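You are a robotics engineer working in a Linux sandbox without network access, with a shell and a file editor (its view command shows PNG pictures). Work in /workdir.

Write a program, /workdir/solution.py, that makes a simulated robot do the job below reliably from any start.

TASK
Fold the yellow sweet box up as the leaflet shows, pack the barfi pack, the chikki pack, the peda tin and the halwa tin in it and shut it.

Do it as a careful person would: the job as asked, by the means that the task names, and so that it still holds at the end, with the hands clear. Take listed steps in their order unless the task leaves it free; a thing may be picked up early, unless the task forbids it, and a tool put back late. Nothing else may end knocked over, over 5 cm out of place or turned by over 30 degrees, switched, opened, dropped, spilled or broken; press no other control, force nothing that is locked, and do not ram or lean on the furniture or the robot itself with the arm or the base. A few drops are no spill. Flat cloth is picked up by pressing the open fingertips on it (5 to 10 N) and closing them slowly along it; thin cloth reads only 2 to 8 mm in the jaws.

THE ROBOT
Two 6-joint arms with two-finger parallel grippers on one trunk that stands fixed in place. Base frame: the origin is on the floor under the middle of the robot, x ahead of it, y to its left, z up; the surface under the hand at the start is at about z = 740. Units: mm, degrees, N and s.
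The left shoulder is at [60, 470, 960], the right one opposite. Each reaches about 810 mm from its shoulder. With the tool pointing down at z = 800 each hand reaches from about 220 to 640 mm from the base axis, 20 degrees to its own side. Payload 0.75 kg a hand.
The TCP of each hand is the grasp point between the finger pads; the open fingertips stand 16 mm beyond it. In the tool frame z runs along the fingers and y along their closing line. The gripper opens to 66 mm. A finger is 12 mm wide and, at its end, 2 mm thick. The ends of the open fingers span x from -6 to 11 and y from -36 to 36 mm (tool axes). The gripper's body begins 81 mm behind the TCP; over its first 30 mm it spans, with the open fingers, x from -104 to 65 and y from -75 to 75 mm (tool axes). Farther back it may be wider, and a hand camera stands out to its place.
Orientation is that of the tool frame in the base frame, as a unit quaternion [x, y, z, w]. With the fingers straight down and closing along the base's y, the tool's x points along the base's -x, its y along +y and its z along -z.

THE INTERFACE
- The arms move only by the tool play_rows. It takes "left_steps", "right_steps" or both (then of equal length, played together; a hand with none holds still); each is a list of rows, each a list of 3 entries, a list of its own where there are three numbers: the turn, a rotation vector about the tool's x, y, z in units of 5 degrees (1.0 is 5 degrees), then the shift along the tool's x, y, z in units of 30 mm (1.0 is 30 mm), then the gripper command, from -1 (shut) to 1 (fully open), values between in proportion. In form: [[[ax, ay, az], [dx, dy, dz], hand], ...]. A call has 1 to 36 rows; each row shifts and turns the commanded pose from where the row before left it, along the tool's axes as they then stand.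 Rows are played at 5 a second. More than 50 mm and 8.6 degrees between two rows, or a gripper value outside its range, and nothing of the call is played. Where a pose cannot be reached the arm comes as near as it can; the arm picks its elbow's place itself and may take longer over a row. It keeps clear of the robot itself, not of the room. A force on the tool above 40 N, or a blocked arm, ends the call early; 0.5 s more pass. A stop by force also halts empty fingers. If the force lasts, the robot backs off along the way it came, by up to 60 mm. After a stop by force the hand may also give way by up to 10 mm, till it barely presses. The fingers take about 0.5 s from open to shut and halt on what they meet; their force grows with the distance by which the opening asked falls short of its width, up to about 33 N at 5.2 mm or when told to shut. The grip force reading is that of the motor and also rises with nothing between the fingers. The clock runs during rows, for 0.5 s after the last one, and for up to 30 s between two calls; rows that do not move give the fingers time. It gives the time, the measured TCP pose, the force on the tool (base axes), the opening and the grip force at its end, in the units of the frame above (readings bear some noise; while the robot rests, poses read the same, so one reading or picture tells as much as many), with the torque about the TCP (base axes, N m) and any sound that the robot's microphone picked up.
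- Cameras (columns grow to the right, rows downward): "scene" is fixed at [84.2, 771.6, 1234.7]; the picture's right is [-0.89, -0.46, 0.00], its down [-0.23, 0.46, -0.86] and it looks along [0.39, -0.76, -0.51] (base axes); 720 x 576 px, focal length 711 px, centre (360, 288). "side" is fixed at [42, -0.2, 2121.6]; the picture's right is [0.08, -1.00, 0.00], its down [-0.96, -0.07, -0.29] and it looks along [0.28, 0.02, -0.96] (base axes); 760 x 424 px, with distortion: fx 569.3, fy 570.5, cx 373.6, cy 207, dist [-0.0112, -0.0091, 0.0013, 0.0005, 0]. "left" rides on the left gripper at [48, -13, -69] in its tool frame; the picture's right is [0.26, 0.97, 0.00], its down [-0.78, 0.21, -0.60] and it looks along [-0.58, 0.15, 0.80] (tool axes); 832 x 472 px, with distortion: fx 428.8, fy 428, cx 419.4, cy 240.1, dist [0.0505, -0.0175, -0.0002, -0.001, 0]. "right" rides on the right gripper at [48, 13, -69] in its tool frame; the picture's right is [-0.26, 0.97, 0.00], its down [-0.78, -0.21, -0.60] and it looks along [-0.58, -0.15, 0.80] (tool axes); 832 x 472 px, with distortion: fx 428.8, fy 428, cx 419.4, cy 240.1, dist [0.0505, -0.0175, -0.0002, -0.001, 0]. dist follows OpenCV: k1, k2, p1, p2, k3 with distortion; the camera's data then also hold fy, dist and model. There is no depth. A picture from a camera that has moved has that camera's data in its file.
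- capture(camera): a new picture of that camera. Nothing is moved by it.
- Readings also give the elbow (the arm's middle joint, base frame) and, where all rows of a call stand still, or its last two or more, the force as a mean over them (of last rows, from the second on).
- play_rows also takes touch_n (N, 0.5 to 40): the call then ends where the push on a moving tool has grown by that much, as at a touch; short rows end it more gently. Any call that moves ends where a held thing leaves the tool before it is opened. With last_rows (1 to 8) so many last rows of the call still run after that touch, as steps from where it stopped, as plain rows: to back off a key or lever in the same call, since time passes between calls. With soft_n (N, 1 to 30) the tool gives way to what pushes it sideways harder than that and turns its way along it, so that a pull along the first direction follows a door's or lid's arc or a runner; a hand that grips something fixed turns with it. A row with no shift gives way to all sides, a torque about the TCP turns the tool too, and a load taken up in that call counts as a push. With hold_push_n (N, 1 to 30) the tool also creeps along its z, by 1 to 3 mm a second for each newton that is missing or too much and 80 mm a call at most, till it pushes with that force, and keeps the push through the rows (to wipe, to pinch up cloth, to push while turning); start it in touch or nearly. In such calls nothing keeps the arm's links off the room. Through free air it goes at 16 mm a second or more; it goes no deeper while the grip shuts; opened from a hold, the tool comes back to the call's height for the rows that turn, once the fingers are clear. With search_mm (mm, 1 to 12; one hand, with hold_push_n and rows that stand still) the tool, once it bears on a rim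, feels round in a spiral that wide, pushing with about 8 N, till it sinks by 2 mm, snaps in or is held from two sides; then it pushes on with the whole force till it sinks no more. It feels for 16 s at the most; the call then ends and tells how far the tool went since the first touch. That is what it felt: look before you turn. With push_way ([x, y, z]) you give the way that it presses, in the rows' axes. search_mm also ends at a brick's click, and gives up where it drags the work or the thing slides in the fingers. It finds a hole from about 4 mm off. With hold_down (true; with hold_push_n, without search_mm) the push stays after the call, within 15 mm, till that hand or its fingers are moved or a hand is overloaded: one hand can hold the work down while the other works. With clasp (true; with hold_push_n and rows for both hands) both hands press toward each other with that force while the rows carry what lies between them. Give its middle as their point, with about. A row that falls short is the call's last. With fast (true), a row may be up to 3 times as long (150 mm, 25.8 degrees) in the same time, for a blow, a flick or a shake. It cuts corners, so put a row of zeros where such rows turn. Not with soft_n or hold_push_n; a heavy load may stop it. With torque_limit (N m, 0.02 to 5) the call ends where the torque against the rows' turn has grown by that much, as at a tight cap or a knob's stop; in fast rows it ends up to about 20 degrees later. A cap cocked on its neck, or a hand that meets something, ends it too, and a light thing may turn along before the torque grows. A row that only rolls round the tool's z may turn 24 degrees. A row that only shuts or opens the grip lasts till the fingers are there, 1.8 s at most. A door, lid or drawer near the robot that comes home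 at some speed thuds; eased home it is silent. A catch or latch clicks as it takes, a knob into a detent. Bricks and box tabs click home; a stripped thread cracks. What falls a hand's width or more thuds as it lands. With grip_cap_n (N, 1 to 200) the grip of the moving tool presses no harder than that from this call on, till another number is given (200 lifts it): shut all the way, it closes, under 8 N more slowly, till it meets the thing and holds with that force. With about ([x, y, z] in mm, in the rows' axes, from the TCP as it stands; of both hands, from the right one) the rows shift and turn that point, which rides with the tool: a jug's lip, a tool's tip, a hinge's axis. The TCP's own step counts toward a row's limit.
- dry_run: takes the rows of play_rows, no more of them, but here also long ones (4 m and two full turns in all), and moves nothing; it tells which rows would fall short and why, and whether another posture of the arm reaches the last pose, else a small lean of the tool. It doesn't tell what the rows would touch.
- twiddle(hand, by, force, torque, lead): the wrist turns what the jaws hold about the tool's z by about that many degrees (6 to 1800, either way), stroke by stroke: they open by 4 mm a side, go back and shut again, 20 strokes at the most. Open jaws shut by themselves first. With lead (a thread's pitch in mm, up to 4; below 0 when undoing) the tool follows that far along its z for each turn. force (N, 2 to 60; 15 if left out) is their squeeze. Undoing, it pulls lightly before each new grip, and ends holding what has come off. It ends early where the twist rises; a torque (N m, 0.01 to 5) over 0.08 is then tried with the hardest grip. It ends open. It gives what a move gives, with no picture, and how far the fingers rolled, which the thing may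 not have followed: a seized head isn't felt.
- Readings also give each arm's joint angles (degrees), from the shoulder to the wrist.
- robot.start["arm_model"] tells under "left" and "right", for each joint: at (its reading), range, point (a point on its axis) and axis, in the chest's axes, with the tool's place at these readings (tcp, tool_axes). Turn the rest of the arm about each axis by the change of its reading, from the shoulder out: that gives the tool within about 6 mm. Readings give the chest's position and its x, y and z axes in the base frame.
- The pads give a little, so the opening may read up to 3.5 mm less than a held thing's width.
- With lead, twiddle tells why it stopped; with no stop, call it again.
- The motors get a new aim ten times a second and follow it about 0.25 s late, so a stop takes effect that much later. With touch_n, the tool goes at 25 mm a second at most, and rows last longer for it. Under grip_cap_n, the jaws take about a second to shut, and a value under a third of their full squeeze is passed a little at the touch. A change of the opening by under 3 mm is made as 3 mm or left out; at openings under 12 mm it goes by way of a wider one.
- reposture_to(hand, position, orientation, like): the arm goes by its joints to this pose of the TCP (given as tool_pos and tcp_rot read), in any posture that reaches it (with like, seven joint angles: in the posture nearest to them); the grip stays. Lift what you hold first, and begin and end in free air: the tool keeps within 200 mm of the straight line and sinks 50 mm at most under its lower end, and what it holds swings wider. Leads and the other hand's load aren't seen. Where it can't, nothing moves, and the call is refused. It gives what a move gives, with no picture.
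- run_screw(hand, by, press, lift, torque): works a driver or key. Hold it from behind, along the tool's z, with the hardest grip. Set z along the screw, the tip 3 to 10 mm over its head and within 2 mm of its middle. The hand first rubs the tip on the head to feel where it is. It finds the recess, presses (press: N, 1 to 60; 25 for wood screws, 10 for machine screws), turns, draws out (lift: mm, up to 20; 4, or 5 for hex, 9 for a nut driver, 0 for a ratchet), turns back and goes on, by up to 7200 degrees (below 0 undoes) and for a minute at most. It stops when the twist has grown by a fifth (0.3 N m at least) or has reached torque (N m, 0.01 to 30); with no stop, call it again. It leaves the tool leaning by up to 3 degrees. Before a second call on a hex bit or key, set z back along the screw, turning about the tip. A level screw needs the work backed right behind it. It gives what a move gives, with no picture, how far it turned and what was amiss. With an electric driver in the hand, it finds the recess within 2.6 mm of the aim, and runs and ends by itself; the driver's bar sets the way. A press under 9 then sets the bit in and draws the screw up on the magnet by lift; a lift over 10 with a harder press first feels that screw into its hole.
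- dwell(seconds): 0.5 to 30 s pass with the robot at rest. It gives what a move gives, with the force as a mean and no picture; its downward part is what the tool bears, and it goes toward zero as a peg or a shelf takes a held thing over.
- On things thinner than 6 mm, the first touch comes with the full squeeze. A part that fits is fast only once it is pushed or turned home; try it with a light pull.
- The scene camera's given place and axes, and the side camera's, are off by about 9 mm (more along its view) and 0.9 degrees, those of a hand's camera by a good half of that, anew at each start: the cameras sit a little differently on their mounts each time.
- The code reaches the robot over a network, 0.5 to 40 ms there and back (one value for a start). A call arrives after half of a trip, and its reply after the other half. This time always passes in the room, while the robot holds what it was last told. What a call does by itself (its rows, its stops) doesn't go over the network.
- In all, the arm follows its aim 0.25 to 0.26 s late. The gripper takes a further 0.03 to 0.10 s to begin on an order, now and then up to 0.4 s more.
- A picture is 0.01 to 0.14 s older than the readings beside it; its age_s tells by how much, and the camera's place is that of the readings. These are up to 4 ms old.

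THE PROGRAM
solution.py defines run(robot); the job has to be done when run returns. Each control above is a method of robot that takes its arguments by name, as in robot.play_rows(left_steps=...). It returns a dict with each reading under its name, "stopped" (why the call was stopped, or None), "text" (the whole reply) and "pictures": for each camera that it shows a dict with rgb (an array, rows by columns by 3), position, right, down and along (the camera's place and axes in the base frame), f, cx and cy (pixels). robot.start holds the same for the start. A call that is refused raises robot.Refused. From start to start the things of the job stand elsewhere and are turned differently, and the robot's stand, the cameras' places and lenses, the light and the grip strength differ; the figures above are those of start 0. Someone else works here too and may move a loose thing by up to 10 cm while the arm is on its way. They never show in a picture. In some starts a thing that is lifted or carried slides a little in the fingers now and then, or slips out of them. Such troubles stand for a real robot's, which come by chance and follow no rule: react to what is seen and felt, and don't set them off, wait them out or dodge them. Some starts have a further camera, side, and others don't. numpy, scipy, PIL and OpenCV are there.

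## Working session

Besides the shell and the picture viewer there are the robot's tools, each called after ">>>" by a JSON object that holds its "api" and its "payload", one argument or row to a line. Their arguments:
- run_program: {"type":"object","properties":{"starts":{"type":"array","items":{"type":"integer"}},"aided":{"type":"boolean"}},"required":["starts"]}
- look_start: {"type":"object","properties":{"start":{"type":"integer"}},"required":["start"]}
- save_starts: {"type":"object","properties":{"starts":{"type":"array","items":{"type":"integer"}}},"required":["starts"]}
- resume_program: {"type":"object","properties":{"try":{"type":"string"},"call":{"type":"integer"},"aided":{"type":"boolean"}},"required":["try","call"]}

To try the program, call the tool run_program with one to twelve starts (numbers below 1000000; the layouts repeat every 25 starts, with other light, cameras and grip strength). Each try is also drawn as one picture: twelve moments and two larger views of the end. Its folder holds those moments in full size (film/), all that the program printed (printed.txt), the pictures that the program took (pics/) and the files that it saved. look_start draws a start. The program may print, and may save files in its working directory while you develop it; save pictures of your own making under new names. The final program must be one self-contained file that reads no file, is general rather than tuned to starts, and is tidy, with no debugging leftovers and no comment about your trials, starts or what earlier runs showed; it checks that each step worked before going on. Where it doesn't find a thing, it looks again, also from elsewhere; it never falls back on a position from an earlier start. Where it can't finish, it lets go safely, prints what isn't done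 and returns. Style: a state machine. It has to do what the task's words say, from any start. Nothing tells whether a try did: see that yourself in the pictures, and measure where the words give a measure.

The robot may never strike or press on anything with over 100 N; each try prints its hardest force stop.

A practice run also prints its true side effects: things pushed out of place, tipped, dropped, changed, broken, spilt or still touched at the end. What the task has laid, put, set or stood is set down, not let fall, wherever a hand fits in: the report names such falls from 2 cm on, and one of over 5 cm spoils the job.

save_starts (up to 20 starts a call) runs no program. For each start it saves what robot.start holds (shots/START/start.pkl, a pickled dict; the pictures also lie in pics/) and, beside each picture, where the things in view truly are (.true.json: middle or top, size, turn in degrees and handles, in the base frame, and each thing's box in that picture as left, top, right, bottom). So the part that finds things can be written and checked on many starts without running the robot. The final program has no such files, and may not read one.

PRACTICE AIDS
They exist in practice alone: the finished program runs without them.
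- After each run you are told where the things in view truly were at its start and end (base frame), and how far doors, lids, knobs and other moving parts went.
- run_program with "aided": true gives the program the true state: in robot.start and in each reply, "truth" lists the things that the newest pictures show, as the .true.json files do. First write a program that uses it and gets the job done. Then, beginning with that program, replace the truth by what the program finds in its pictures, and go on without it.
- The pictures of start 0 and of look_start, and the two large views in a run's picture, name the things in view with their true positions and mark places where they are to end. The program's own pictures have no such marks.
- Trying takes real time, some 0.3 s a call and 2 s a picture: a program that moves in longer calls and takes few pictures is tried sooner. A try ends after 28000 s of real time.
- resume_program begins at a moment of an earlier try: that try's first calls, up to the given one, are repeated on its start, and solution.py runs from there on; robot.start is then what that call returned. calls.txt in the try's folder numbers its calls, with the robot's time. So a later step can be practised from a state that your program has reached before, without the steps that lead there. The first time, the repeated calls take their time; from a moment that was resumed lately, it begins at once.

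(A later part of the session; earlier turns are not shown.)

```bash
cd /workdir && sed -n 1,520p solution.py
```

```text
"""Folds the sweet box up as its leaflet shows, packs the four sweets in it and shuts it.

A model of the creased blank is fitted to the cameras' pictures. It first tells how far the arms are off their readings,
and after each step where the box stands and how far each crease is folded. The states are the methods of Job.
Units: mm, degrees and N.
"""
import itertools
import re
from collections import Counter
from contextlib import suppress

import cv2
import numpy as np
from scipy.optimize import least_squares
from scipy.spatial.distance import cdist
from scipy.spatial.transform import Rotation

TABLE = 740.0
HANDS = ("left", "right")
SIGN = {"left": -1, "right": 1}
DOWN = np.diag([-1.0, 1.0, -1.0])
UP = np.array([0.0, 0.0, 1.0])
BENCH = 177.0           # the hands keep ahead of this x, clear of the robot's own stand
LEAFLET = 580.0         # and, over the box, short of the leaflet, which slopes back from beyond this x


class Trouble(Exception):
    """The job cannot go on."""


class Stopped(Exception):
    """The robot broke off a move."""


def other(hand):
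    return HANDS[1 - HANDS.index(hand)]


# ---------------------------------------------------------------- geometry

def rot_y(a):
    c, s = cos(a), sin(a)
    return np.array([[c, 0, s], [0, 1, 0], [-s, 0, c]])


def rot_z(a):
    c, s = cos(a), sin(a)
    return np.array([[c, -s, 0], [s, c, 0], [0, 0, 1]])


def rot(vector):
    """Rotation matrix of a rotation vector in degrees."""
    return cv2.Rodrigues(np.radians(np.asarray(vector, float)))[0]


def rot_vector(matrix):
    return np.degrees(Rotation.from_matrix(matrix).as_rotvec())


def cos(a):
    return np.cos(np.radians(a))


def sin(a):
    return np.sin(np.radians(a))


def heading(a):
    return np.array([cos(a), sin(a), 0.0])


def wrap(a):
    return (a + 180.0) % 360.0 - 180.0


def attitude(lean_x, lean_y, facing):
    """Fingers down, the body leaning towards +x and +y, the camera side at the bearing 'facing'."""
    return rot([-lean_y, lean_x, 0]) @ rot_z(facing - 180.0) @ DOWN


# ---------------------------------------------------------------- arms

UPPER, FORE, TO_TCP, TO_TIP = 305.94, 300.0, 199.7, 215.7
STIFFNESS = np.array([130.0, 250.0, 230.0, 35.0, 80.0, 15.0])       # N m per radian
# An arm's errors: joint offsets (6), camera shift (3) and turn (3), sag per N m (4), shoulder shift (3) and tilt (2).
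ARM_DOUBT = np.repeat([3.0, 5.0, 0.5, 0.2, 2.0, 0.4], [6, 3, 3, 4, 3, 2])

# The hand as boxes (low and high corner) in tool axes, from the point between the fingertips.
HAND_BOXES = np.array([[(-30, -75, -122), (24, 75, -92)],           # rail
                       [(20, -28, -102), (66, 28, -74)],            # camera
                       [(-104, -28, -156), (-30, 28, -104)],        # housing
                       [(-33, -33, -245), (33, 33, -122)]], float)  # motor and wrist
# A finger's sections: distance from its end, half width, inner and outer face.
FINGER = np.array([(0, 6, 0, 2), (20, 12, 2, 11), (40, 18, 3.5, 21), (55, 25, 5, 26), (70, 30, 6, 29), (92, 24, 8, 29)], float)


def finger_points(opening, side, sections=FINGER):
    return np.array([(x * half, side * (opening / 2 + y), -back) for back, half, inner, outer in sections
                     for x in (-1, 1) for y in (inner, outer)])


def hand_points(opening):
    """Points spread over the hand's outside, in tool axes."""
    points = [finger_points(opening, -1), finger_points(opening, 1)]
    for low, high in HAND_BOXES:
        grid = [np.linspace(a, b, int((b - a) / 30) + 2) for a, b in zip(low, high)]
        points.append(np.stack(np.meshgrid(*grid), -1).reshape(-1, 3))
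    return np.vstack(points)


def distance_to_hand(points, tip, tool, opening):
    """Distance of each point from a hand at that pose; 0 or less inside it."""
    p = (points - tip) @ tool
    middle, half = HAND_BOXES.mean(1), (HAND_BOXES[:, 1] - HAND_BOXES[:, 0]) / 2
    gaps = np.abs(p[:, None] - middle) - half
    body = (np.linalg.norm(np.maximum(gaps, 0), axis=2) + np.minimum(gaps.max(2), 0)).min(1)
    back, across = -p[:, 2], np.abs(p[:, 1]) - opening / 2
    width, inner, outer = (np.interp(back, FINGER[:, 0], FINGER[:, k]) for k in (1, 2, 3))
    gaps = np.c_[np.abs(p[:, 0]) - width, np.maximum(inner - across, across - outer), np.maximum(-back, back - 92)]
    return np.minimum(body, np.linalg.norm(np.maximum(gaps, 0), axis=1) + np.minimum(gaps.max(1), 0))


def shoulder(hand):
    return np.array([60.0, -470.0 * SIGN[hand], 960.0])


def forward(hand, q):
    """Wrist point, tool axes, elbow point and joint axes at the joint angles q."""
    s = SIGN[hand]
    waist = rot_z(s * q[0])
    elbow = shoulder(hand) + waist @ rot_y(q[1]) @ [60.0, 0, 300.0]
    fore = waist @ rot_y(q[1] + q[2])
    rolled = fore @ rot_z(s * q[3])
    tool = rolled @ rot_y(q[4]) @ rot_z(s * q[5])
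    axes = np.array([[0, 0, s], waist[:, 1], waist[:, 1], s * fore[:, 2], rolled[:, 1], s * tool[:, 2]])
    return elbow + FORE * fore[:, 2], tool, elbow, axes


def inverse(hand, wrist, tool, near=None):
    """Joint angles for a wrist point and tool axes; a point too far off is pulled into reach."""
    s = SIGN[hand]
    d = wrist - shoulder(hand)
    length = np.linalg.norm(d)
    bearing, slope = np.degrees(np.arctan2(d[1], d[0])), np.degrees(np.arccos(d[2] / length))
    length = np.clip(length, 60.0, UPPER + FORE - 4)
    upper = slope - np.degrees(np.arccos((UPPER ** 2 + length ** 2 - FORE ** 2) / (2 * UPPER * length)))
    fore = slope + np.degrees(np.arccos((FORE ** 2 + length ** 2 - UPPER ** 2) / (2 * FORE * length)))
    w = (rot_z(bearing) @ rot_y(fore)).T @ tool
    q = np.array([s * bearing, upper - 11.31, fore - upper + 11.31,
                  s * np.degrees(np.arctan2(w[1, 2], w[0, 2])),
                  np.degrees(np.arccos(np.clip(w[2, 2], -1, 1))),
                  s * np.degrees(np.arctan2(w[2, 1], -w[2, 0]))])
    if near is not None:
        flipped = np.r_[q[:3], wrap(q[3] + 180), -q[4], wrap(q[5] + 180)]
        if np.abs(flipped - near).sum() < np.abs(q - near).sum():
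            return flipped
    return q


def joint_room(q):
    """How far the joints are from their ends, from the stretched arm and from the straight wrist."""
    return min(2 * (68 - q[1]), q[2] - 28, 168 - abs(q[3]), 1.5 * (q[4] - 10), 1.5 * (120 - q[4]), 1.5 * (170 - abs(q[5])))


def gravity_torque(hand, q):
    wrist, tool, elbow, axes = forward(hand, q)
    top = shoulder(hand)
    moments = [0.8 * (elbow - top) / 2 + 0.7 * ((elbow + wrist) / 2 - top) + wrist + 90 * tool[:, 2] - top,
               0.7 * (wrist - elbow) / 2 + wrist + 90 * tool[:, 2] - elbow, 90 * tool[:, 2], 90 * tool[:, 2]]
    return np.array([0.0] + [9.81e-3 * (m[0] * a[1] - m[1] * a[0]) for m, a in zip(moments, axes[1:5])] + [0.0])


class Arm:
    """One arm: what it reads, where it truly is, and the rows that bring its fingertips to a pose."""

    def __init__(self, hand, reading):
        self.hand = hand
        self.errors = np.zeros(len(ARM_DOUBT))
        self.lead_up = np.array([0.12, -0.16, 0.18, 0.13, 0.07, 0.3])
        self.lead_down = np.array([-0.12, -1.58, -0.6, -0.17, -0.29, -0.3])
        self.going_up = np.zeros(6, bool)
        self.run = np.zeros(6)          # how far each joint has gone since it last turned back
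        self.opening = reading[hand + "_width"]
        self.read(reading)
        self.adopt()
        self.commanded = (self.read_tcp, self.read_tool)

    def read(self, reading):
        self.q = np.array(reading[self.hand + "_joint angles"], float)[[0, 1, 3, 4, 5, 6]]       # the third one listed is fixed
        self.read_tool = Rotation.from_quat(reading[self.hand + "_tcp_rot"]).as_matrix()
        self.read_tcp = np.array(reading[self.hand + "_tool_pos"], float)
        self.width = reading[self.hand + "_width"]

    def adopt(self):
        """After a stop the robot holds the arm where it is: take the command that would do that for the present one."""
        self.commanded = self.command(self.q, (self.lead_up + self.lead_down) / 2)
        self.aim, self.push = self.q.copy(), np.zeros(3)
        self.lost = True                # the command is only known roughly, until the arm is sent to a pose outright

    def command(self, q, lead):
        """The TCP pose to ask for so that the joints, led by that much and sagging under the arm's weight, come to q."""
        sag = (0, 0.15, 0.1, 0.8, 0.24, 0) * (gravity_torque(self.hand, q) - (0, 6.5, 3.3, 0, 0, 0))
        wrist, tool, _, _ = forward(self.hand, q + lead - sag)
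        return wrist + TO_TCP * tool[:, 2], tool

    def deviation(self, q, errors):
        return errors[:6] + np.r_[0, errors[12:16], 0] * gravity_torque(self.hand, q)

    def wrist(self, q, errors):
        """True wrist point and tool axes at these joint readings."""
        wrist, tool, _, _ = forward(self.hand, q + self.deviation(q, errors))
        top, tilt = shoulder(self.hand), rot([*errors[19:21], 0])
        return top + errors[16:19] + tilt @ (wrist - top), tilt @ tool

    def tip(self, q):
        """True place of the point between the fingertips, and the true tool axes."""
        wrist, tool = self.wrist(q, self.errors)
        return wrist + TO_TIP * tool[:, 2], tool

    def joints_for(self, tip, tool, near=None):
        top, tilt = shoulder(self.hand), rot([*self.errors[19:21], 0])
        wrist = top + tilt.T @ (tip - TO_TIP * tool[:, 2] - top - self.errors[16:19])
        true = inverse(self.hand, wrist, tilt.T @ tool, near)
        return true - self.deviation(true - self.errors[:6], self.errors)

    def strain(self, q, force):
        """How far the soft joints must be commanded past q for the fingertips to push with that force."""
        wrist, tool, elbow, axes = forward(self.hand, q)
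        levers = wrist + TO_TIP * tool[:, 2] - np.array([shoulder(self.hand)] * 2 + [elbow] + [wrist] * 3)
        return np.degrees(np.cross(axes, levers) @ force / 1000 / STIFFNESS)

    def row(self, q, opening, push):
        """The row that takes the joints on to q, leading each by what its friction holds it back."""
        strain = self.strain(q, push)
        change = np.where(np.abs(q - self.aim) > 0.03, q - self.aim, strain - self.strain(q, self.push))
        going_up = np.where(np.abs(change) > 0.03, change > 0, self.going_up)
        self.run = np.where(going_up == self.going_up, self.run, 0) + np.abs(q - self.aim)
        self.going_up = going_up
        (old_tcp, old_tool), (tcp, tool) = self.commanded, self.command(q, np.where(going_up, self.lead_up, self.lead_down) + strain)
        shift, turn = old_tool.T @ (tcp - old_tcp), rot_vector(old_tool.T @ tool)
        part = 1 / max(1.0, np.linalg.norm(shift) / 49, np.linalg.norm(turn) / 8.5)
        self.commanded = (old_tcp + old_tool @ shift * part, old_tool @ rot(turn * part))
        self.aim, self.opening, self.push = q, opening, push
        return [(turn * part / 5).tolist(), (shift * part / 30).tolist(), float(np.clip(opening / 33.0 - 1, -1, 1))]

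    def learn(self, gain):
        """After a move through free air, correct the leads by what the joints have missed."""
        miss = np.clip(self.aim - self.q, -1.0, 1.0) * np.where(self.run > 1.5, gain, 0.0)
        self.lead_up = self.lead_up + miss * np.where(self.going_up, 1.0, 0.6)
        self.lead_down = self.lead_down + miss * np.where(self.going_up, 0.6, 1.0)


class Spot:
    """Where a hand is to be: the point between its fingertips, its axes, its opening and its push (N)."""

    def __init__(self, tip, tool, opening, push=(0.0, 0.0, 0.0)):
        self.tip, self.tool, self.opening = np.asarray(tip, float), tool, float(opening)
        self.push = np.asarray(push, float)

    def but(self, shift=(0, 0, 0), opening=None, push=None):
        return Spot(self.tip + shift, self.tool, self.opening if opening is None else opening,
                    self.push if push is None else push)

    def towards(self, end, part):
        turn = rot_vector(self.tool.T @ end.tool)
        return Spot(self.tip + (end.tip - self.tip) * part, self.tool @ rot(turn * part),
                    self.opening + (end.opening - self.opening) * part, self.push + (end.push - self.push) * part)

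    def rows_to(self, end, step):
        turn = np.linalg.norm(rot_vector(self.tool.T @ end.tool))
        return int(max(np.linalg.norm(end.tip - self.tip) / step, turn / 5, np.linalg.norm(end.push - self.push) / 8,
                       abs(end.opening - self.opening) / 25)) + 1

    def points(self):
        return self.tip + hand_points(self.opening) @ self.tool.T

    def distance(self, points):
        return distance_to_hand(points, self.tip, self.tool, self.opening).min()


class Rig:
    """Both arms: moves them through spots and keeps their readings."""

    def __init__(self, robot):
        self.robot = robot
        self.reply, self.clicks = robot.start, 0
        self.arms = {hand: Arm(hand, robot.start) for hand in HANDS}

    def aimed(self, hand):
        arm = self.arms[hand]
        return Spot(*arm.tip(arm.aim), arm.opening, arm.push)

    def actual(self, hand):
        arm = self.arms[hand]
        return Spot(*arm.tip(arm.q), arm.width)

    def line_steps(self, paths, step):
        """Joint angles, opening and push, row by row, for hands that pass through their spots in time together."""
        spots = {hand: [self.aimed(hand)] + list(path) for hand, path in paths.items()}
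        steps = {hand: [] for hand in paths}
        for k in range(max(len(path) for path in paths.values())):
            legs = {hand: (path[min(k, len(path) - 1)], path[min(k + 1, len(path) - 1)]) for hand, path in spots.items()}
            count = max(start.rows_to(end, step) for start, end in legs.values())
            for hand, (start, end) in legs.items():
                arm = self.arms[hand]
                for i in range(1, count + 1):
                    spot = start.towards(end, i / count)
                    q = arm.joints_for(spot.tip, spot.tool, steps[hand][-1][0] if steps[hand] else arm.aim)
                    steps[hand].append((q, spot.opening, spot.push))
        return steps

    def joint_steps(self, hand, spot, swerve):
        """The same for a hand whose joints all turn evenly, except that it keeps its height, keeps off the stand
        and swerves that far to its own side."""
        arm, start = self.arms[hand], self.aimed(hand)
        change = arm.joints_for(spot.tip, spot.tool) - arm.aim
        count = int(max(np.linalg.norm(spot.tip - start.tip) / 30, np.abs(change[3:]).sum() / 7, np.abs(change[:3]).sum() / 4)) + 1
        count, steps = count + swerve // 15, []
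        for part in np.arange(1, count + 1) / count:
            q = arm.aim + change * part
            passed, bow = Spot(*arm.tip(q), spot.opening), sin(180 * part)
            shift = np.array([max(0.0, BENCH + 30 * bow - passed.points()[:, 0].min()), -SIGN[hand] * swerve * bow,
                              max(0.0, min(start.tip[2], spot.tip[2]) - passed.tip[2])])
            steps.append((arm.joints_for(passed.tip + shift, passed.tool, q) if np.abs(shift).max() > 1 else q, spot.opening, spot.push))
        return steps

    def steps_past(self, hand, spot):
        """Joint steps that swerve no more than it takes to keep off the other hand."""
        resting = self.aimed(other(hand)).points()
        least = min(12.0, spot.distance(resting) - 3, self.aimed(hand).distance(resting) - 3)
        for swerve in (0, 30, 60, 90):
            steps = self.joint_steps(hand, spot, swerve)
            if all(Spot(*self.arms[hand].tip(q), opening).distance(resting) > least for q, opening, _ in steps):
                break
        return steps

    def play(self, steps, free=False, loaded=False, **options):
        """Plays the steps. Card that slips from between the fingers stops the robot too: unless loaded, it goes on from there."""
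        count, done = max(len(path) for path in steps.values()) + 1, 0
        while done < count:
            rows = {hand + "_steps": [self.arms[hand].row(*path[min(i, len(path) - 1)])
                                      for i in range(done, min(count, done + 36))] for hand, path in steps.items()}
            self.note(self.robot.play_rows(**rows, **options))
            why = self.reply["stopped"] or ("out of reach" in self.reply["text"] and "a pose was out of reach")
            if not why:
                done += 36
                continue
            holding = {hand: [(arm.aim, arm.opening, arm.push)] for hand, arm in self.arms.items() if hand not in steps and arm.push.any()}
            for arm in self.arms.values():
                arm.adopt()
            slip = re.search(r"row (\d+).*held thing left", why)
            if loaded or not slip:
                raise Stopped(why)
            if holding:
                self.play(holding)
            done = min(done + int(slip[1]), count - 1)
        for hand in steps:
            if free and not self.arms[hand].lost:
                self.arms[hand].learn(0.3)

    def move(self, paths, step=20.0, **options):
        self.play(self.line_steps(paths, step), **options)

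    def go(self, hand, *spots, **options):
        self.move({hand: spots}, **options)

    def sink(self, hand, most):
        """Push down harder, by so many newtons at most, till the hand is as low as it was sent; True if it gets there."""
        spot = self.aimed(hand)
        for more in range(3, most + 1, 3):
            if self.actual(hand).tip[2] > spot.tip[2] + 0.5:
                self.go(hand, spot.but(push=spot.push - more * UP))
        return self.actual(hand).tip[2] < spot.tip[2] + 3

    def rise(self, hands, height):
        """Stop pushing, then go straight up until the fingertips are that high above the table."""
        spots = {hand: self.aimed(hand).but(push=(0, 0, 0)) for hand in hands}
        paths = {hand: [spot, spot.but(UP * (TABLE + height - spot.tip[2]))] for hand, spot in spots.items()
                 if spot.tip[2] < TABLE + height - 5}
        if paths:
            self.move(paths)

    def upper_first(self):
        return sorted(HANDS, key=lambda hand: -self.actual(hand).tip[2])

    def shrink_back(self, hand):
        """Straight away from the other hand: arms that are too close may move in no other way."""
        own, others = (spot.tip - 150 * spot.tool[:, 2] for spot in (self.actual(hand), self.actual(other(hand))))
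        way = np.maximum(own - others, (-np.inf, -np.inf, 0))
        self.go(hand, self.actual(hand).but(29 * way / np.linalg.norm(way), self.arms[hand].opening), step=15)

    def travel(self, spots):
        """Through free air, joint by joint."""
        self.play({hand: self.joint_steps(hand, spot, 0) if len(spots) > 1 else self.steps_past(hand, spot)
                   for hand, spot in spots.items()}, free=True)
        for hand in spots:
            arm = self.arms[hand]
            if arm.lost:
                tcp, tool = arm.commanded
                with suppress(self.robot.Refused):      # then it is tried again after the next way
                    self.note(self.robot.reposture_to(hand=hand, position=tcp.tolist(),
                                                      orientation=Rotation.from_matrix(tool).as_quat().tolist()))
                    arm.lost = False

    def room(self, hand, spots, others=(), enough=-np.inf):
        """The least that the spots leave to the joints' ends, the table, the other things and the stand, which the robot
        guards by its readings."""
        arm, least, q = self.arms[hand], np.inf, np.zeros(6)
        for spot in spots:
            points, q = spot.points(), q + wrap(arm.joints_for(spot.tip, spot.tool) - q)
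            wrist, tool, _, _ = forward(hand, q)
            as_read = wrist + TO_TIP * tool[:, 2] + (points - spot.tip) @ spot.tool @ tool.T
            least = min(least, joint_room(q), points[48:, 2].min() - TABLE - 8, points[:, 0].min() - BENCH + 7,
                        as_read[:, 0].min() - BENCH, *(spot.distance(body) - 5 for body in others))
            if least <= enough:
                break
        return least

    def choose(self, hand, spots_for, choices, others=None, least=-np.inf, ample=12.0):
        """The earliest of the choices whose spots leave ample room, else the one that leaves most, if that is enough."""
        others = [self.aimed(other(hand)).points()] if others is None else others
        best = (least, None)
        for choice in choices:
            room = self.room(hand, spots_for(choice), others, best[0])
            if room > best[0]:
                best = (room, choice)
            if room > ample:
                break
        return best[1]

    def wait(self, seconds):
        self.note(self.robot.dwell(seconds=seconds))

    def note(self, reply):
        self.reply = reply
        self.clicks += reply["text"].count("click")
        for arm in self.arms.values():
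            arm.read(reply)


class Frame:
    """The box's frame on the table: x across it away from the robot, y towards the lid, z up."""

    def __init__(self, x, y, yaw, lid_side):
        self.origin = np.array([x, y, TABLE])
        self.yaw, self.lid_side = yaw, lid_side
        self.axes = rot_z(yaw) @ np.diag([1.0, lid_side, 1.0])

    def place(self, points):
        return self.origin + np.asarray(points, float) @ self.axes.T

    def local(self, points):
        return (points - self.origin) @ self.axes

    def towards(self, end, part):
        x, y, _ = self.origin + (end.origin - self.origin) * part
        return Frame(x, y, self.yaw + (end.yaw - self.yaw) * part, self.lid_side)

    def tool(self, lean_x, lean_y, facing):
        return rot_z(self.yaw) @ attitude(lean_x, lean_y * self.lid_side, facing * self.lid_side)

    def spot(self, point, pose, opening=0.0, push=(0, 0, 0)):
        return Spot(self.place(point), self.tool(*pose), opening, self.axes @ push)


# ---------------------------------------------------------------- the box

def mirrored(outline):
    return [(-x, y) for x, y in outline]


def whole(half):
    return half + mirrored(half)[::-1]


def list_panels():
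    """Each panel's parent, a point of its crease, the way out from the crease, and its outline on the flat blank."""
    panels = {
        "base": (None, (0, 0), (1, 0), whole([(81.6, -71.6), (81.6, 71.6)])),
        "front": ("base", (0, -71.6), (0, -1), whole([(83.1, -71.6), (83.1, -122.6)])),
        "top": ("front", (0, -122.6), (0, -1), whole([(78.2, -122.6), (78.2, -129.4)])),
        "inner": ("top", (0, -129.4), (0, -1),
                  whole([(78, -129.4), (75, -176.7), (61, -176.7), (59.5, -179.8), (28.5, -179.8), (27, -176.7)])),
        "back": ("base", (0, 71.6), (0, 1), whole([(80.6, 71.6), (80.6, 122.6)])),
        "lid": ("back", (0, 122.6), (0, 1), whole([(77.1, 122.6), (77.1, 255.6)])),
        "flap": ("lid", (0, 255.6), (0, 1), whole([(72, 255.6), (60, 297.8)]))}
    for name, s in (("far", 1), ("near", -1)):
        for part, parent, (x, y), (dx, dy), outline in (
                ("side", "base", (81.6, 0), (1, 0), [(81.6, -68.2), (132.6, -68.2), (132.6, 68.2), (81.6, 68.2)]),
                ("front ear", name + " side", (107, -68.2), (0, -1),
                 [(84.3, -68.2), (84.3, -126.8), (120, -126.8), (130, -107), (130, -68.2)]),
                ("back ear", name + " side", (107, 68.2), (0, 1),
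                 [(84.3, 68.2), (84.3, 125.3), (120, 125.3), (130, 106), (130, 68.2)]),
                ("wing", "lid", (77.1, 204), (1, 0),
                 [(77.1, 127.8), (88, 131.5), (99, 141), (110, 157), (119.4, 176), (119.4, 232), (77.1, 248.3)])):
            panels[name + " " + part] = (parent, (s * x, y), (s * dx, dy), outline if s > 0 else mirrored(outline))
    return panels


PANELS = list_panels()
CREASES = [name for name in PANELS if name != "base"]
EARS = [name for name in PANELS if name.endswith("ear")]
CARD = 3.0
SLOT = [(26.7, -65.8), (63.2, -65.8), (63.2, -61.3), (26.7, -61.3)]


def folded(angles):
    """For each panel, the turn and the shift that take it from the flat blank to its place in the box's frame."""
    places = {}
    for name, (parent, point, out, _) in PANELS.items():
        turn, shift = places[parent] if parent else (np.eye(3), np.zeros(3))
        pivot = np.array([*point, CARD / 2])
        own = rot(np.array([out[1], -out[0], 0.0]) * angles.get(name, 0.0))
        places[name] = (turn @ own, shift + turn @ (pivot - own @ pivot))
    return places


def rim(outline, step):
    """Points along an outline on the flat blank."""
    corners = np.array(outline, float)
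```

```bash
cd /workdir && sed -n 520,1000p solution.py
```

```text
    corners = np.array(outline, float)
    points = [np.linspace(a, b, int(np.linalg.norm(b - a) / step) + 1, endpoint=False)
              for a, b in zip(corners, np.roll(corners, -1, 0))]
    return np.c_[np.vstack(points), np.full(sum(map(len, points)), CARD / 2)]


def spread(name):
    """Points all over a panel, on the flat blank."""
    points = rim(PANELS[name][3], 12.0)
    return np.vstack([points.mean(0) + (points - points.mean(0))[::step] / step for step in (1, 2, 4)])


SPREADS = {name: spread(name) for name in PANELS}


def surface(frame, angles):
    """Points all over the box, in the base frame."""
    return frame.place(np.vstack([SPREADS[name] @ turn.T + shift for name, (turn, shift) in folded(angles).items()]))


# ---------------------------------------------------------------- pictures

class View:
    """A picture freed of lens distortion, where it was taken from, and which of its parts are hidden."""

    def __init__(self, picture, position, axes, doubt):
        self.position, self.axes = position, axes
        self.doubt = np.repeat(doubt, 3)        # of its place (mm) and its axes (degrees)
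        self.focal = np.array([picture["f"], picture.get("fy", picture["f"])])
        self.centre = np.array([picture["cx"], picture["cy"]])
        lens = np.array([[self.focal[0], 0, self.centre[0]], [0, self.focal[1], self.centre[1]], [0, 0, 1]])
        distortion = np.array(picture.get("dist", np.zeros(5)), float)
        self.rgb = cv2.GaussianBlur(cv2.undistort(picture["rgb"], lens, distortion).astype(np.float32), (0, 0), 0.8)
        red, green, blue = cv2.split(self.rgb)
        self.chroma = np.minimum(red, 1.25 * green) - blue
        self.yellow = (self.chroma > 0.42 * self.rgb.max(2) + 3).astype(np.uint8)
        inside = cv2.undistort(np.full(red.shape, 255, np.uint8), lens, distortion)
        self.hidden = cv2.dilate((inside < 250).astype(np.uint8), np.ones((5, 5)))

    def pose(self, error):
        return self.position + error[:3], rot(error[3:]) @ self.axes

    def project(self, points, error=np.zeros(6)):
        position, axes = self.pose(error)
        seen = (points - position) @ axes
        return seen[:, :2] / np.maximum(seen[:, 2:], 5.0) * self.focal + self.centre

    def ground(self, pixels, height):
        """Where the rays through these pixels meet the level at that height above the table."""
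        rays = np.c_[(pixels - self.centre) / self.focal, np.ones(len(pixels))] @ self.axes.T
        return self.position + rays * ((TABLE + height - self.position[2]) / np.minimum(rays[:, 2], -0.02))[:, None]

    def hide(self, points, margin):
        ahead = points[(points - self.position) @ self.axes[:, 2] > 5]
        if len(ahead) > 2:
            hull = cv2.convexHull(self.project(ahead).astype(np.int32))
            cv2.fillConvexPoly(self.hidden, hull, 1)
            cv2.polylines(self.hidden, [hull], True, 1, 2 * margin)


def sample(image, pixels, outside):
    x, y = (np.atleast_2d(pixels[..., k]).astype(np.float32) for k in (0, 1))
    return cv2.remap(image, x, y, cv2.INTER_LINEAR, borderValue=outside).reshape(pixels.shape[:-1])


class Rims:
    """Points along the outlines of the base, of its two slots and of the other panels."""

    def __init__(self, step):
        outlines = [panel[3] for panel in PANELS.values()]
        rims = [rim(outline, step) for outline in outlines[:1] + [SLOT, mirrored(SLOT)] + outlines[1:]]
        counts = [len(points) for points in rims]
        self.points = np.vstack(rims)
        self.panel = np.repeat([0, 0] + list(range(len(PANELS))), counts)
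        self.loops = np.split(np.arange(len(self.points)), np.cumsum(counts)[:-1])
        self.next = np.concatenate([np.roll(loop, -1) for loop in self.loops])

    def placed(self, frame, angles):
        """The points, and the normals of their panels, in the base frame."""
        turns, shifts = (np.array(part)[self.panel] for part in zip(*folded(angles).values()))
        return frame.place(np.einsum("nij,nj->ni", turns, self.points) + shifts), turns[:, :, 2] @ frame.axes.T

    def draw(self, pixels, shape):
        mask = np.zeros(shape, np.uint8)
        for k, loop in enumerate(self.loops):
            cv2.fillPoly(mask, [np.round(pixels[loop] * 8).astype(np.int32)], int(k not in (1, 2)), shift=3)
        return mask


COARSE, FINE = Rims(40.0), Rims(4.0)
# The angles to search for each kind of crease: folded further, a panel lies within the outline of the others.
RANGES = {"front": (-3, 93), "top": (-3, 95), "inner": (-3, 135), "back": (-3, 93), "lid": (-3, 95), "flap": (-3, 72),
          "side": (-3, 98), "ear": (-50, 95), "wing": (-3, 103)}


class Fit:
    """Fits the box's place and angles, and the cameras' errors, to the yellow outlines in some views."""

    def __init__(self, views, frame, angles, frame_doubt, angle_doubts):
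        self.views, self.lid_side = views, frame.lid_side
        self.prior = np.r_[frame.origin[:2], frame.yaw, [angles.get(name, 0.0) for name in CREASES], np.zeros(6 * len(views))]
        self.doubt = np.concatenate([frame_doubt, [angle_doubts.get(name, 0.01) for name in CREASES]]
                                    + [view.doubt for view in views])
        self.values = self.prior.copy()
        self.first_view = 3 + len(CREASES)
        self.ranges = np.vstack([[(-np.inf, np.inf)] * 3, [RANGES[name.split()[-1]] for name in CREASES], [(-np.inf, np.inf)] * 6 * len(views)])
        self.small = [((view.yellow[2::4, 2::4] > 0), view.hidden[2::4, 2::4] == 0) for view in views]
        self.information, self.agreement = None, 0.0

    def box(self, values=None):
        values = self.values if values is None else values
        return Frame(*values[:3], self.lid_side), dict(zip(CREASES, values[3:]))

    def pixels(self, rims, values):
        """In each view, the outlines of those faces that the panels turn to it."""
        points, normals = rims.placed(*self.box(values))
        for view, error in zip(self.views, values[self.first_view:].reshape(-1, 6)):
            facing = np.sign(((view.position - points) * normals).sum(1, keepdims=True))
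            yield view.project(points + CARD / 2 * facing * normals, error)

    def cost(self, values):
        cost = 3 * np.sum(((values - self.prior) / self.doubt) ** 2)
        for pixels, (yellow, free) in zip(self.pixels(COARSE, values), self.small):
            drawn = COARSE.draw((pixels - 2) / 4, yellow.shape) > 0
            cost += np.count_nonzero(drawn & free & ~yellow) - np.count_nonzero(drawn & yellow)
        return cost

    def search(self):
        """Bring the areas to overlap, one doubtful value after the other, in ever smaller steps."""
        loose = np.flatnonzero(self.doubt > 3.5)
        best = self.cost(self.values)
        for scale, counts in ((0.5, range(-5, 6)), (0.5, (-1, 1)), (0.25, (-2, -1, 1, 2)), (0.25, (-1, 1)), (0.1, (-2, -1, 1, 2)),
                              (0.1, (-1, 1)), (0.04, (-2, -1, 1, 2))):
            for k in loose:
                start = self.values.copy()
                for count in counts:
                    trial = start.copy()
                    trial[k] += count * scale * self.doubt[k]
                    cost = self.cost(trial) if self.ranges[k, 0] < trial[k] < self.ranges[k, 1] else np.inf
                    if cost < best:
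                        best, self.values = cost, trial
        return best

    def edges(self, view, pixels, reach):
        """For the points on the drawn outline: their numbers, their normals, their distances to the outline seen (nan: none),
        and whether the picture bears them out."""
        tangent = pixels[FINE.next] - pixels
        length = np.linalg.norm(tangent, axis=1)
        normal = tangent[:, ::-1] * (1, -1) / np.maximum(length, 1e-6)[:, None]
        middle = pixels + tangent / 2
        drawn = FINE.draw(pixels, view.hidden.shape).astype(np.float32)
        before, after = (sample(drawn, middle + side * 2.5 * normal, 0.5) for side in (-1, 1))
        normal *= np.sign(before - after)[:, None]
        chosen = np.flatnonzero((np.abs(before - after) > 0.8) & (length > 0.7) & (length < 40)
                                & (sample(view.hidden, middle, 1) == 0))
        if not len(chosen):
            return chosen, normal[chosen], np.zeros(0), np.zeros(0, bool)
        steps = np.arange(-reach - 2, reach + 2.5)
        along = middle[chosen, None] + steps[:, None] * normal[chosen, None]
        chroma, yellow, hidden = sample(view.chroma, along, 0), sample(view.yellow, along, 0), sample(view.hidden, along, 1)
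        drop = chroma[:, :-2] - chroma[:, 2:]
        early, peak, late = drop[:, :-2], drop[:, 1:-1], drop[:, 2:]
        found = ((peak >= early) & (peak > late) & (chroma[:, 4:] < 0.55 * chroma[:, :-4] - 3)
                 & (yellow[:, :-4] > 0) & (hidden[:, 4:] == 0))
        offsets = np.where(found, steps[2:-2] + (late - early) / np.maximum(4 * peak - 2 * early - 2 * late, 1e-6), np.inf)
        nearest = offsets[np.arange(len(chosen)), np.abs(offsets).argmin(1)]
        borne_out = (np.abs(nearest) < 3) | (yellow[:, reach - 3] > yellow[:, reach + 6])
        return chosen, normal[chosen], np.where(np.isfinite(nearest), nearest, np.nan), borne_out

    def refine(self, reaches=(24, 16, 12, 8, 6, 4, 4)):
        """Draw the outlines onto the edges that are seen."""
        free = np.flatnonzero(self.doubt > 0.02)
        for reach in reaches:
            now = list(self.pixels(FINE, self.values))
            moved = [list(self.pixels(FINE, self.values + 0.01 * (np.arange(len(self.values)) == k))) for k in free]
            slopes, offsets, agreeing = [], [], 0
            for index, view in enumerate(self.views):
                chosen, normal, offset, borne_out = self.edges(view, now[index], reach)
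                agreeing += np.count_nonzero(borne_out)
                change = np.array([pixels[index] - now[index] for pixels in moved]) / 0.01
                slopes.append(((change[:, chosen] + change[:, FINE.next[chosen]]) / 2 * normal).sum(2).T)
                offsets.append(offset)
            slope, offset = np.vstack(slopes), np.concatenate(offsets)
            self.agreement = agreeing / max(len(offset), 40)
            slope, offset = slope[np.isfinite(offset)], offset[np.isfinite(offset)]
            step, firmness = np.zeros(len(free)), self.doubt[free] ** -2.0
            for _ in range(4):
                weights = 0.2 / (1 + ((offset - slope @ step) / (reach / 4)) ** 2) * min(1.0, 6 / reach)
                self.information = slope.T @ (slope * weights[:, None])
                step = np.linalg.solve(self.information + np.diag(firmness),
                                       slope.T @ (weights * offset) + firmness * (self.prior - self.values)[free])
            self.values[free] += step
        return self


def find_leaflet(view):
    """Points all over the sloping leaflet, placed by the two large pictures at its foot; none if these are not seen."""
    _, _, stats, centres = cv2.connectedComponentsWithStats(view.yellow)
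    marks = [(area, mark) for area, mark in zip(stats[:, 4], view.ground(centres, 43)) if 100 < area < 5000 and LEAFLET < mark[0] < 900]
    pairs = [(min(area, second_area), left, right) for (area, left), (second_area, right) in itertools.permutations(marks, 2)
             if 160 < left[1] - right[1] < 270 and abs(left[0] - right[0]) < 80]
    if not pairs:
        return np.zeros((0, 3))
    _, left, right = max(pairs, key=lambda pair: pair[0])
    across = left - right
    upwards = cos(60) * np.cross(across, UP) + sin(60) * np.linalg.norm(across) * UP
    return np.array([right + a * across + u * upwards for a in np.linspace(-0.62, 1.57, 20) for u in np.linspace(-0.23, 1.23, 13)])


class Sweet:
    """A pack or a tin: its look, its size, and where it was last seen."""

    def __init__(self, name, hues, saturation, size):
        self.name, self.hues, self.saturation = name, hues, saturation
        length, width, height = self.length, self.width, self.height = size
        self.round = length == width
        self.radius = width / 2 if self.round else np.hypot(length, width) / 2
        self.place, self.yaw, self.held_by, self.viewed, self.packed = None, 0.0, None, False, False
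        self.missed_at = np.zeros(2)        # where a hand that came to take it last failed to see it
        if self.round:
            ring = np.array([(cos(a), sin(a), 0) for a in range(0, 360, 10)])
            self.corners = np.vstack([ring * (width / 2 - 1), ring * (width / 2 - 2) + height * UP])
        else:
            self.corners = np.array([(x * length / 2, y * width / 2, z * height) for x in (-1, 1) for y in (-1, 1) for z in (0, 1)])

    def points(self, x, y, yaw, floor=0.0):
        return self.corners @ rot_z(yaw).T + (x, y, TABLE + floor)

    def surface(self):
        if self.place is None:
            return np.zeros((0, 3))
        corners = self.points(*self.place, self.yaw)
        return corners[::3] if self.round else ((corners[:, None] + corners) / 2).reshape(-1, 3)

    def colour(self, view, on_card, purities):
        """The pixels of its colour; on the card, without the dark or thin patches that shade and blur give that hue."""
        hue, saturation, value = cv2.split(cv2.cvtColor(view.rgb, cv2.COLOR_RGB2HSV))
        low, high = self.hues
        mask = ((hue - low) % 360 < high - low) & (saturation > self.saturation + purities[0]) & (saturation * value > 8)
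        strong = mask & (saturation > self.saturation + purities[1])
        if on_card:
            bright = mask & (value > 0.55 * cv2.dilate(cv2.erode(value * strong, np.ones((3, 3))), np.ones((81, 81))))
            mask = cv2.morphologyEx(bright.astype(np.uint8), cv2.MORPH_OPEN, np.ones((3, 3))) > 0
        return mask & (cv2.dilate(cv2.erode(strong.astype(np.uint8), np.ones((2, 2))), np.ones((9, 9))) > 0)

    def finds(self, view, floor=0.0):
        """Where it may be, best first. If nothing fits well, it tries paler colour, for shade and glare,
        and then purer colour, for wood of a like hue behind it."""
        found = []
        for purities in ((0, 0.11), (-0.08, -0.02), (0.14, 0.17), (0.28, 0.31)):
            found += self.fits(view, self.colour(view, floor > 0, purities), floor)
            if min((miss for miss, _ in found), default=np.inf) < 3:
                break
        found.sort(key=lambda find: find[0])
        return [find for k, find in enumerate(found) if all(np.linalg.norm(find[1][:2] - pose[:2]) > 15 for _, pose in found[:k])]

    def fits(self, view, mask, floor):
        """For each patch of the mask: how badly its outline fits there (mm), and the x, y and yaw that fit best."""
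        found = []
        ways = np.array([(cos(a), sin(a)) for a in range(0, 360, 10)])
        count, labels = cv2.connectedComponents(cv2.dilate(mask.astype(np.uint8), np.ones((9, 9))))
        for label in range(1, count):
            pixels = np.argwhere(mask & (labels == label))[:, ::-1]
            middle = view.ground((pixels.min(0) + pixels.max(0))[None] / 2, floor + self.height / 2)[0]
            scale = (middle - view.position) @ view.axes[:, 2] / view.focal[0]
            if not (180 < middle[0] < 850 and abs(middle[1]) < 620 and 150 < len(pixels) * scale ** 2 < 6000):
                continue
            reach = (pixels @ ways.T).max(0) + 0.3
            open_ways = sample(view.hidden, pixels[(pixels @ ways.T).argmax(0)] + 3 * ways, 1) == 0

            def misses(pose):
                miss = ((view.project(self.points(*pose, floor)) @ ways.T).max(0) - reach) * scale
                return np.where(open_ways, miss, np.minimum(miss, 0) + 0.05 * miss)

            best = min((least_squares(misses, (*middle[:2], yaw), loss="soft_l1", max_nfev=15)
                        for yaw in ((0,) if self.round else range(0, 180, 30))), key=lambda solution: solution.cost)
            fill = len(pixels) / cv2.contourArea(cv2.convexHull(view.project(self.points(*best.x, floor)).astype(np.float32)))
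            if fill > 0.15:
                found.append((np.sqrt(np.mean(best.fun ** 2)) + 6 * np.mean(~open_ways), best.x))
        return found


def list_sweets():
    return [Sweet("barfi pack", (80, 160), 0.19, (62, 44, 22)), Sweet("chikki pack", (-15, 11), 0.34, (62, 40, 20)),
            Sweet("peda tin", (205, 245), 0.29, (50, 50, 22)), Sweet("halwa tin", (11, 29), 0.44, (50, 50, 22))]


class Eyes:
    """Takes pictures, and keeps what is known of the cameras' true places."""

    def __init__(self, rig):
        self.rig = rig
        self.mounts = {}
        for hand, arm in rig.arms.items():
            picture = rig.robot.start["pictures"][hand]
            self.mounts[hand] = (arm.read_tool.T @ (np.array(picture["position"]) - arm.read_tcp) + TO_TCP * UP,
                                 arm.read_tool.T @ camera_axes(picture))
        picture = rig.robot.start["pictures"]["scene"]
        self.scene = (np.array(picture["position"], float), camera_axes(picture))
        self.finger_margin = 45

    def camera(self, hand, q, errors=None):
        """Place and axes of a hand's camera at these joint readings."""
        arm = self.rig.arms[hand]
        errors = arm.errors if errors is None else errors
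        wrist, tool = arm.wrist(q, errors)
        shift, axes = self.mounts[hand]
        return wrist + tool @ (shift + errors[6:9]), tool @ rot(errors[9:12]) @ axes

    def spot(self, hand, target, bearing, slope, distance, roll=0.0):
        """The spot from which the hand's camera, at that bearing and slope from the target, sees it beyond the fingers."""
        shift, axes = self.mounts[hand]
        eye = target + distance * (sin(slope) * heading(bearing) + cos(slope) * UP)
        along, right = -sin(slope - 9) * heading(bearing) - cos(slope - 9) * UP, heading(bearing + 90)
        tool = rot(along * roll) @ np.array([right, np.cross(along, right), along]).T @ axes.T
        return Spot(eye - tool @ (shift - TO_TIP * UP), tool, 66)

    def survey(self, hand, frame, count):
        """Spots all over the flat blank with joint angles as unlike as may be, in the order of the wrist's roll."""
        spots = [self.spot(hand, frame.place((0, y, 0)), *sight) for y in (-60, 50, 160)
                 for sight in itertools.product(range(0, 360, 30), (16, 38, 60), (230, 320), (-18, 0, 18))]
        spots = [spot for spot in spots if spot.tip[2] > TABLE + 75 and SIGN[hand] * spot.tip[1] < 150
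                 and (spot.points() @ (1, 0, -0.55)).max() < LEAFLET - 0.55 * TABLE - 30
                 and spot.points()[:, 0].min() > BENCH + 20 and self.rig.room(hand, [spot]) > 15]
        joints = np.array([self.rig.arms[hand].joints_for(spot.tip, spot.tool) for spot in spots])
        scaled, chosen = joints / joints.std(0), [int(joints[:, 5].argmin())]
        while len(chosen) < count:
            chosen.append(int(np.linalg.norm(scaled[:, None] - scaled[chosen], axis=2).min(1).argmax()))
        return [spots[k] for k in sorted(chosen, key=lambda k: joints[k, 5])]

    def take(self, name, doubt=(1.0, 0.15)):
        return self.view(name, self.rig.robot.capture(camera=name)["pictures"][name], doubt)

    def view(self, name, picture, doubt):
        view = View(picture, *(self.camera(name, self.rig.arms[name].q) if name in HANDS else self.scene), doubt)
        ball = 42.0 * np.vstack([np.eye(3), -np.eye(3)])
        for hand, arm in self.rig.arms.items():
            spot = self.rig.actual(hand)
            for side in (-1, 1):
                for k in range(len(FINGER) - 1):
                    view.hide(spot.tip + finger_points(spot.opening, side, FINGER[k:k + 2]) @ spot.tool.T,
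                              self.finger_margin if hand == name else 5)
            if hand != name:
                wrist, _, elbow, _ = forward(hand, arm.q + arm.errors[:6])
                for body in (spot.points()[48:], np.vstack([wrist + ball, elbow + ball]), np.vstack([elbow + ball, shoulder(hand) + ball])):
                    view.hide(body, 5)
        return view

    def calibrate(self, sightings, frame, scene_view):
        """Finds the arms' and cameras' errors, and returns the blank's true place, from where the cameras stood over it."""
        def misses(values):
            true = Frame(*values[-3:], frame.lid_side)
            back = frame.axes @ true.axes.T
            errors, result = dict(zip(HANDS, values[:-3].reshape(2, -1))), []
            for hand, q, (seen_position, seen_axes), weights in sightings:
                position, axes = self.camera(hand, q, errors[hand])
                miss = weights @ np.r_[frame.place(true.local(position)) - seen_position, rot_vector(back @ axes @ seen_axes.T)]
                result.append(miss / (1 + miss @ miss / 25) ** 0.4 if robust else miss)
            return np.r_[np.concatenate(result), values[:-3] / np.tile(ARM_DOUBT, 2)]

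        values = np.r_[np.zeros(2 * len(ARM_DOUBT)), frame.origin[:2], frame.yaw]
        for robust in (False, True):
            values = least_squares(misses, values, max_nfev=8, xtol=1e-4).x
        for arm, errors in zip(self.rig.arms.values(), values[:-3].reshape(2, -1)):
            arm.errors = errors
        frame = Frame(*values[-3:], frame.lid_side)
        scene_view.doubt = np.repeat([9.0, 0.9], 3)
        seen = sighting(scene_view, frame)
        self.scene, self.finger_margin = seen[0] if seen else self.scene, 12
        return frame


def camera_axes(picture):
    u, _, v = np.linalg.svd(np.array([picture["right"], picture["down"], picture["along"]], float).T)
    return u @ v


def sighting(view, frame):
    """The camera's pose as the flat blank shows it, and the weights of its errors; None if the blank doesn't fit."""
    fit = Fit([view], frame, {}, (0.01, 0.01, 0.01), {})
    fit.search()
    fit.refine((40, 30, 24, 16, 12, 8, 6, 4, 4))
    if fit.agreement < 0.7:
        return None
    spread = np.linalg.inv(fit.information + np.diag(view.doubt ** -2.0)) + np.diag(np.repeat([0.5, 0.1], 3) ** 2)
    return view.pose(fit.values[-6:]), np.linalg.inv(np.linalg.cholesky(spread))


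# ---------------------------------------------------------------- handwork

SIDE_ANGLE = 87.0       # the sides are left leaning out a little: the front wall's top cannot pass sides that lean in


class Crease:
    """A crease that lies on the table, and the hand's spots for turning the flap beyond it."""

    def __init__(self, frame, point, out, length):
        self.frame, self.length = frame, length
        self.point, self.out = np.array([*point, 0.0]), np.array([*out, 0.0])
        self.slant, self.facing = 0, 0

    def poses(self, slants):
        """Slants along the crease, with either facing that closes the fingers across it."""
        return [(slant, facing) for slant in slants for facing in ((270, 90) if self.out[0] else (180, 0))]

    def posed(self, pose):
        self.slant, self.facing = pose
        return self

    def tool(self, lean):
        frame = self.frame
        slant = (0, self.slant) if self.out[0] else (self.slant, 0)
        return rot(frame.axes @ np.cross(UP, self.out) * frame.lid_side * lean) @ frame.tool(*slant, self.facing)

    def along(self, angle):
        return cos(angle) * self.out + sin(angle) * UP

    def pinch(self, turn, span, opening, height, force=0.0, inwards=0.0):
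        """The inner fingertip on the card short of the crease, the outer one 'span' from it, turned up about it."""
        inner = self.point - (62 - self.length) * self.out + height * UP
        return Spot(self.frame.place(inner + span / 2 * self.along(turn)), self.tool(-turn), opening,
                    self.frame.axes @ (-force * UP - inwards * self.out))

    def behind(self, angle, radius, lean, opening=66.0, press=0.0, drive=0.0, deeper=0.0):
        """The outer fingertip behind the flap at that angle, pressing towards the crease and driving it on."""
        frame, tool = self.frame, self.tool(lean)
        radial, normal = self.along(angle), self.along(angle + 90)
        finger = frame.place(self.point + 1.5 * UP + radius * radial - 1.5 * normal) + deeper * tool[:, 2]
        across = tool[:, 1] * np.sign(tool[:, 1] @ frame.axes @ self.out)
        return Spot(finger - opening / 2 * across, tool, opening, frame.axes @ (drive * normal - press * radial))

    def before(self, angle, gap, height):
        """The inner fingertip at that height, and that far short of the edge of the flap standing at that angle."""
        return Spot(self.frame.place(self.point + (self.length * cos(angle) - gap + 25) * self.out + height * UP), self.tool(0), 50)


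class Hands:
    """What the two hands do to the box. 'front' is the hand on the front wall's side, 'back' the other."""

    def __init__(self, rig, frame):
        self.rig, self.frame, self.angles = rig, frame, dict.fromkeys(CREASES, 0.0)
        self.front, self.back = ("right", "left") if frame.lid_side > 0 else ("left", "right")

    def end(self, hand):
        return 1 if hand == self.back else -1

    def surface(self):
        return surface(self.frame, self.angles)

    def headroom(self):
        """The height at which the fingertips pass over the box."""
        return max(85.0, self.surface()[:, 2].max() - TABLE + 30)

    def approach(self, hand, spot):
        """Over the box to above the spot, and down to it."""
        rig, height = self.rig, self.headroom()
        rig.rise([hand], height)
        rig.travel({hand: spot.but(UP * max(0.0, TABLE + height - spot.tip[2]), push=(0, 0, 0))})
        if spot.tip[2] < TABLE + height:
            rig.go(hand, spot, free=True)

    def let_go(self, hand):
        """From wherever the hand has stopped: stop pushing, open the fingers and draw back along them."""
        spot = self.rig.actual(hand)
        wide = min(66.0, spot.opening + (45 if spot.opening > 2 else 0))
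        if spot.tip[2] < TABLE + self.headroom():
            self.rig.go(hand, spot, spot.but(4 * UP, wide), spot.but(8 * UP, wide), spot.but(45 * UP - 25 * spot.tool[:, 2], wide),
                        step=12, grip_cap_n=200)
            self.rig.rise([hand], self.headroom())

    def part(self):
        """Take the hands up over the box, and apart if they are close."""
        rig = self.rig
        rig.rise(HANDS, self.headroom() + 15)
        if rig.aimed("left").distance(rig.aimed("right").points()) < 40:
            rig.move({hand: [rig.aimed(hand).but((0, -70 * SIGN[hand], 0))] for hand in HANDS})

    def hold(self, hand, x, y, leans=(28, 34, 22, 40), slant=0):
        """Press the card down on the table with the shut fingers, leaning out of the other hand's way."""
        rig, end = self.rig, self.end(hand)
        poses = [(slant, end * lean, facing) for lean in leans for facing in (180 + 90 * end, 180 - 90 * end)]
```

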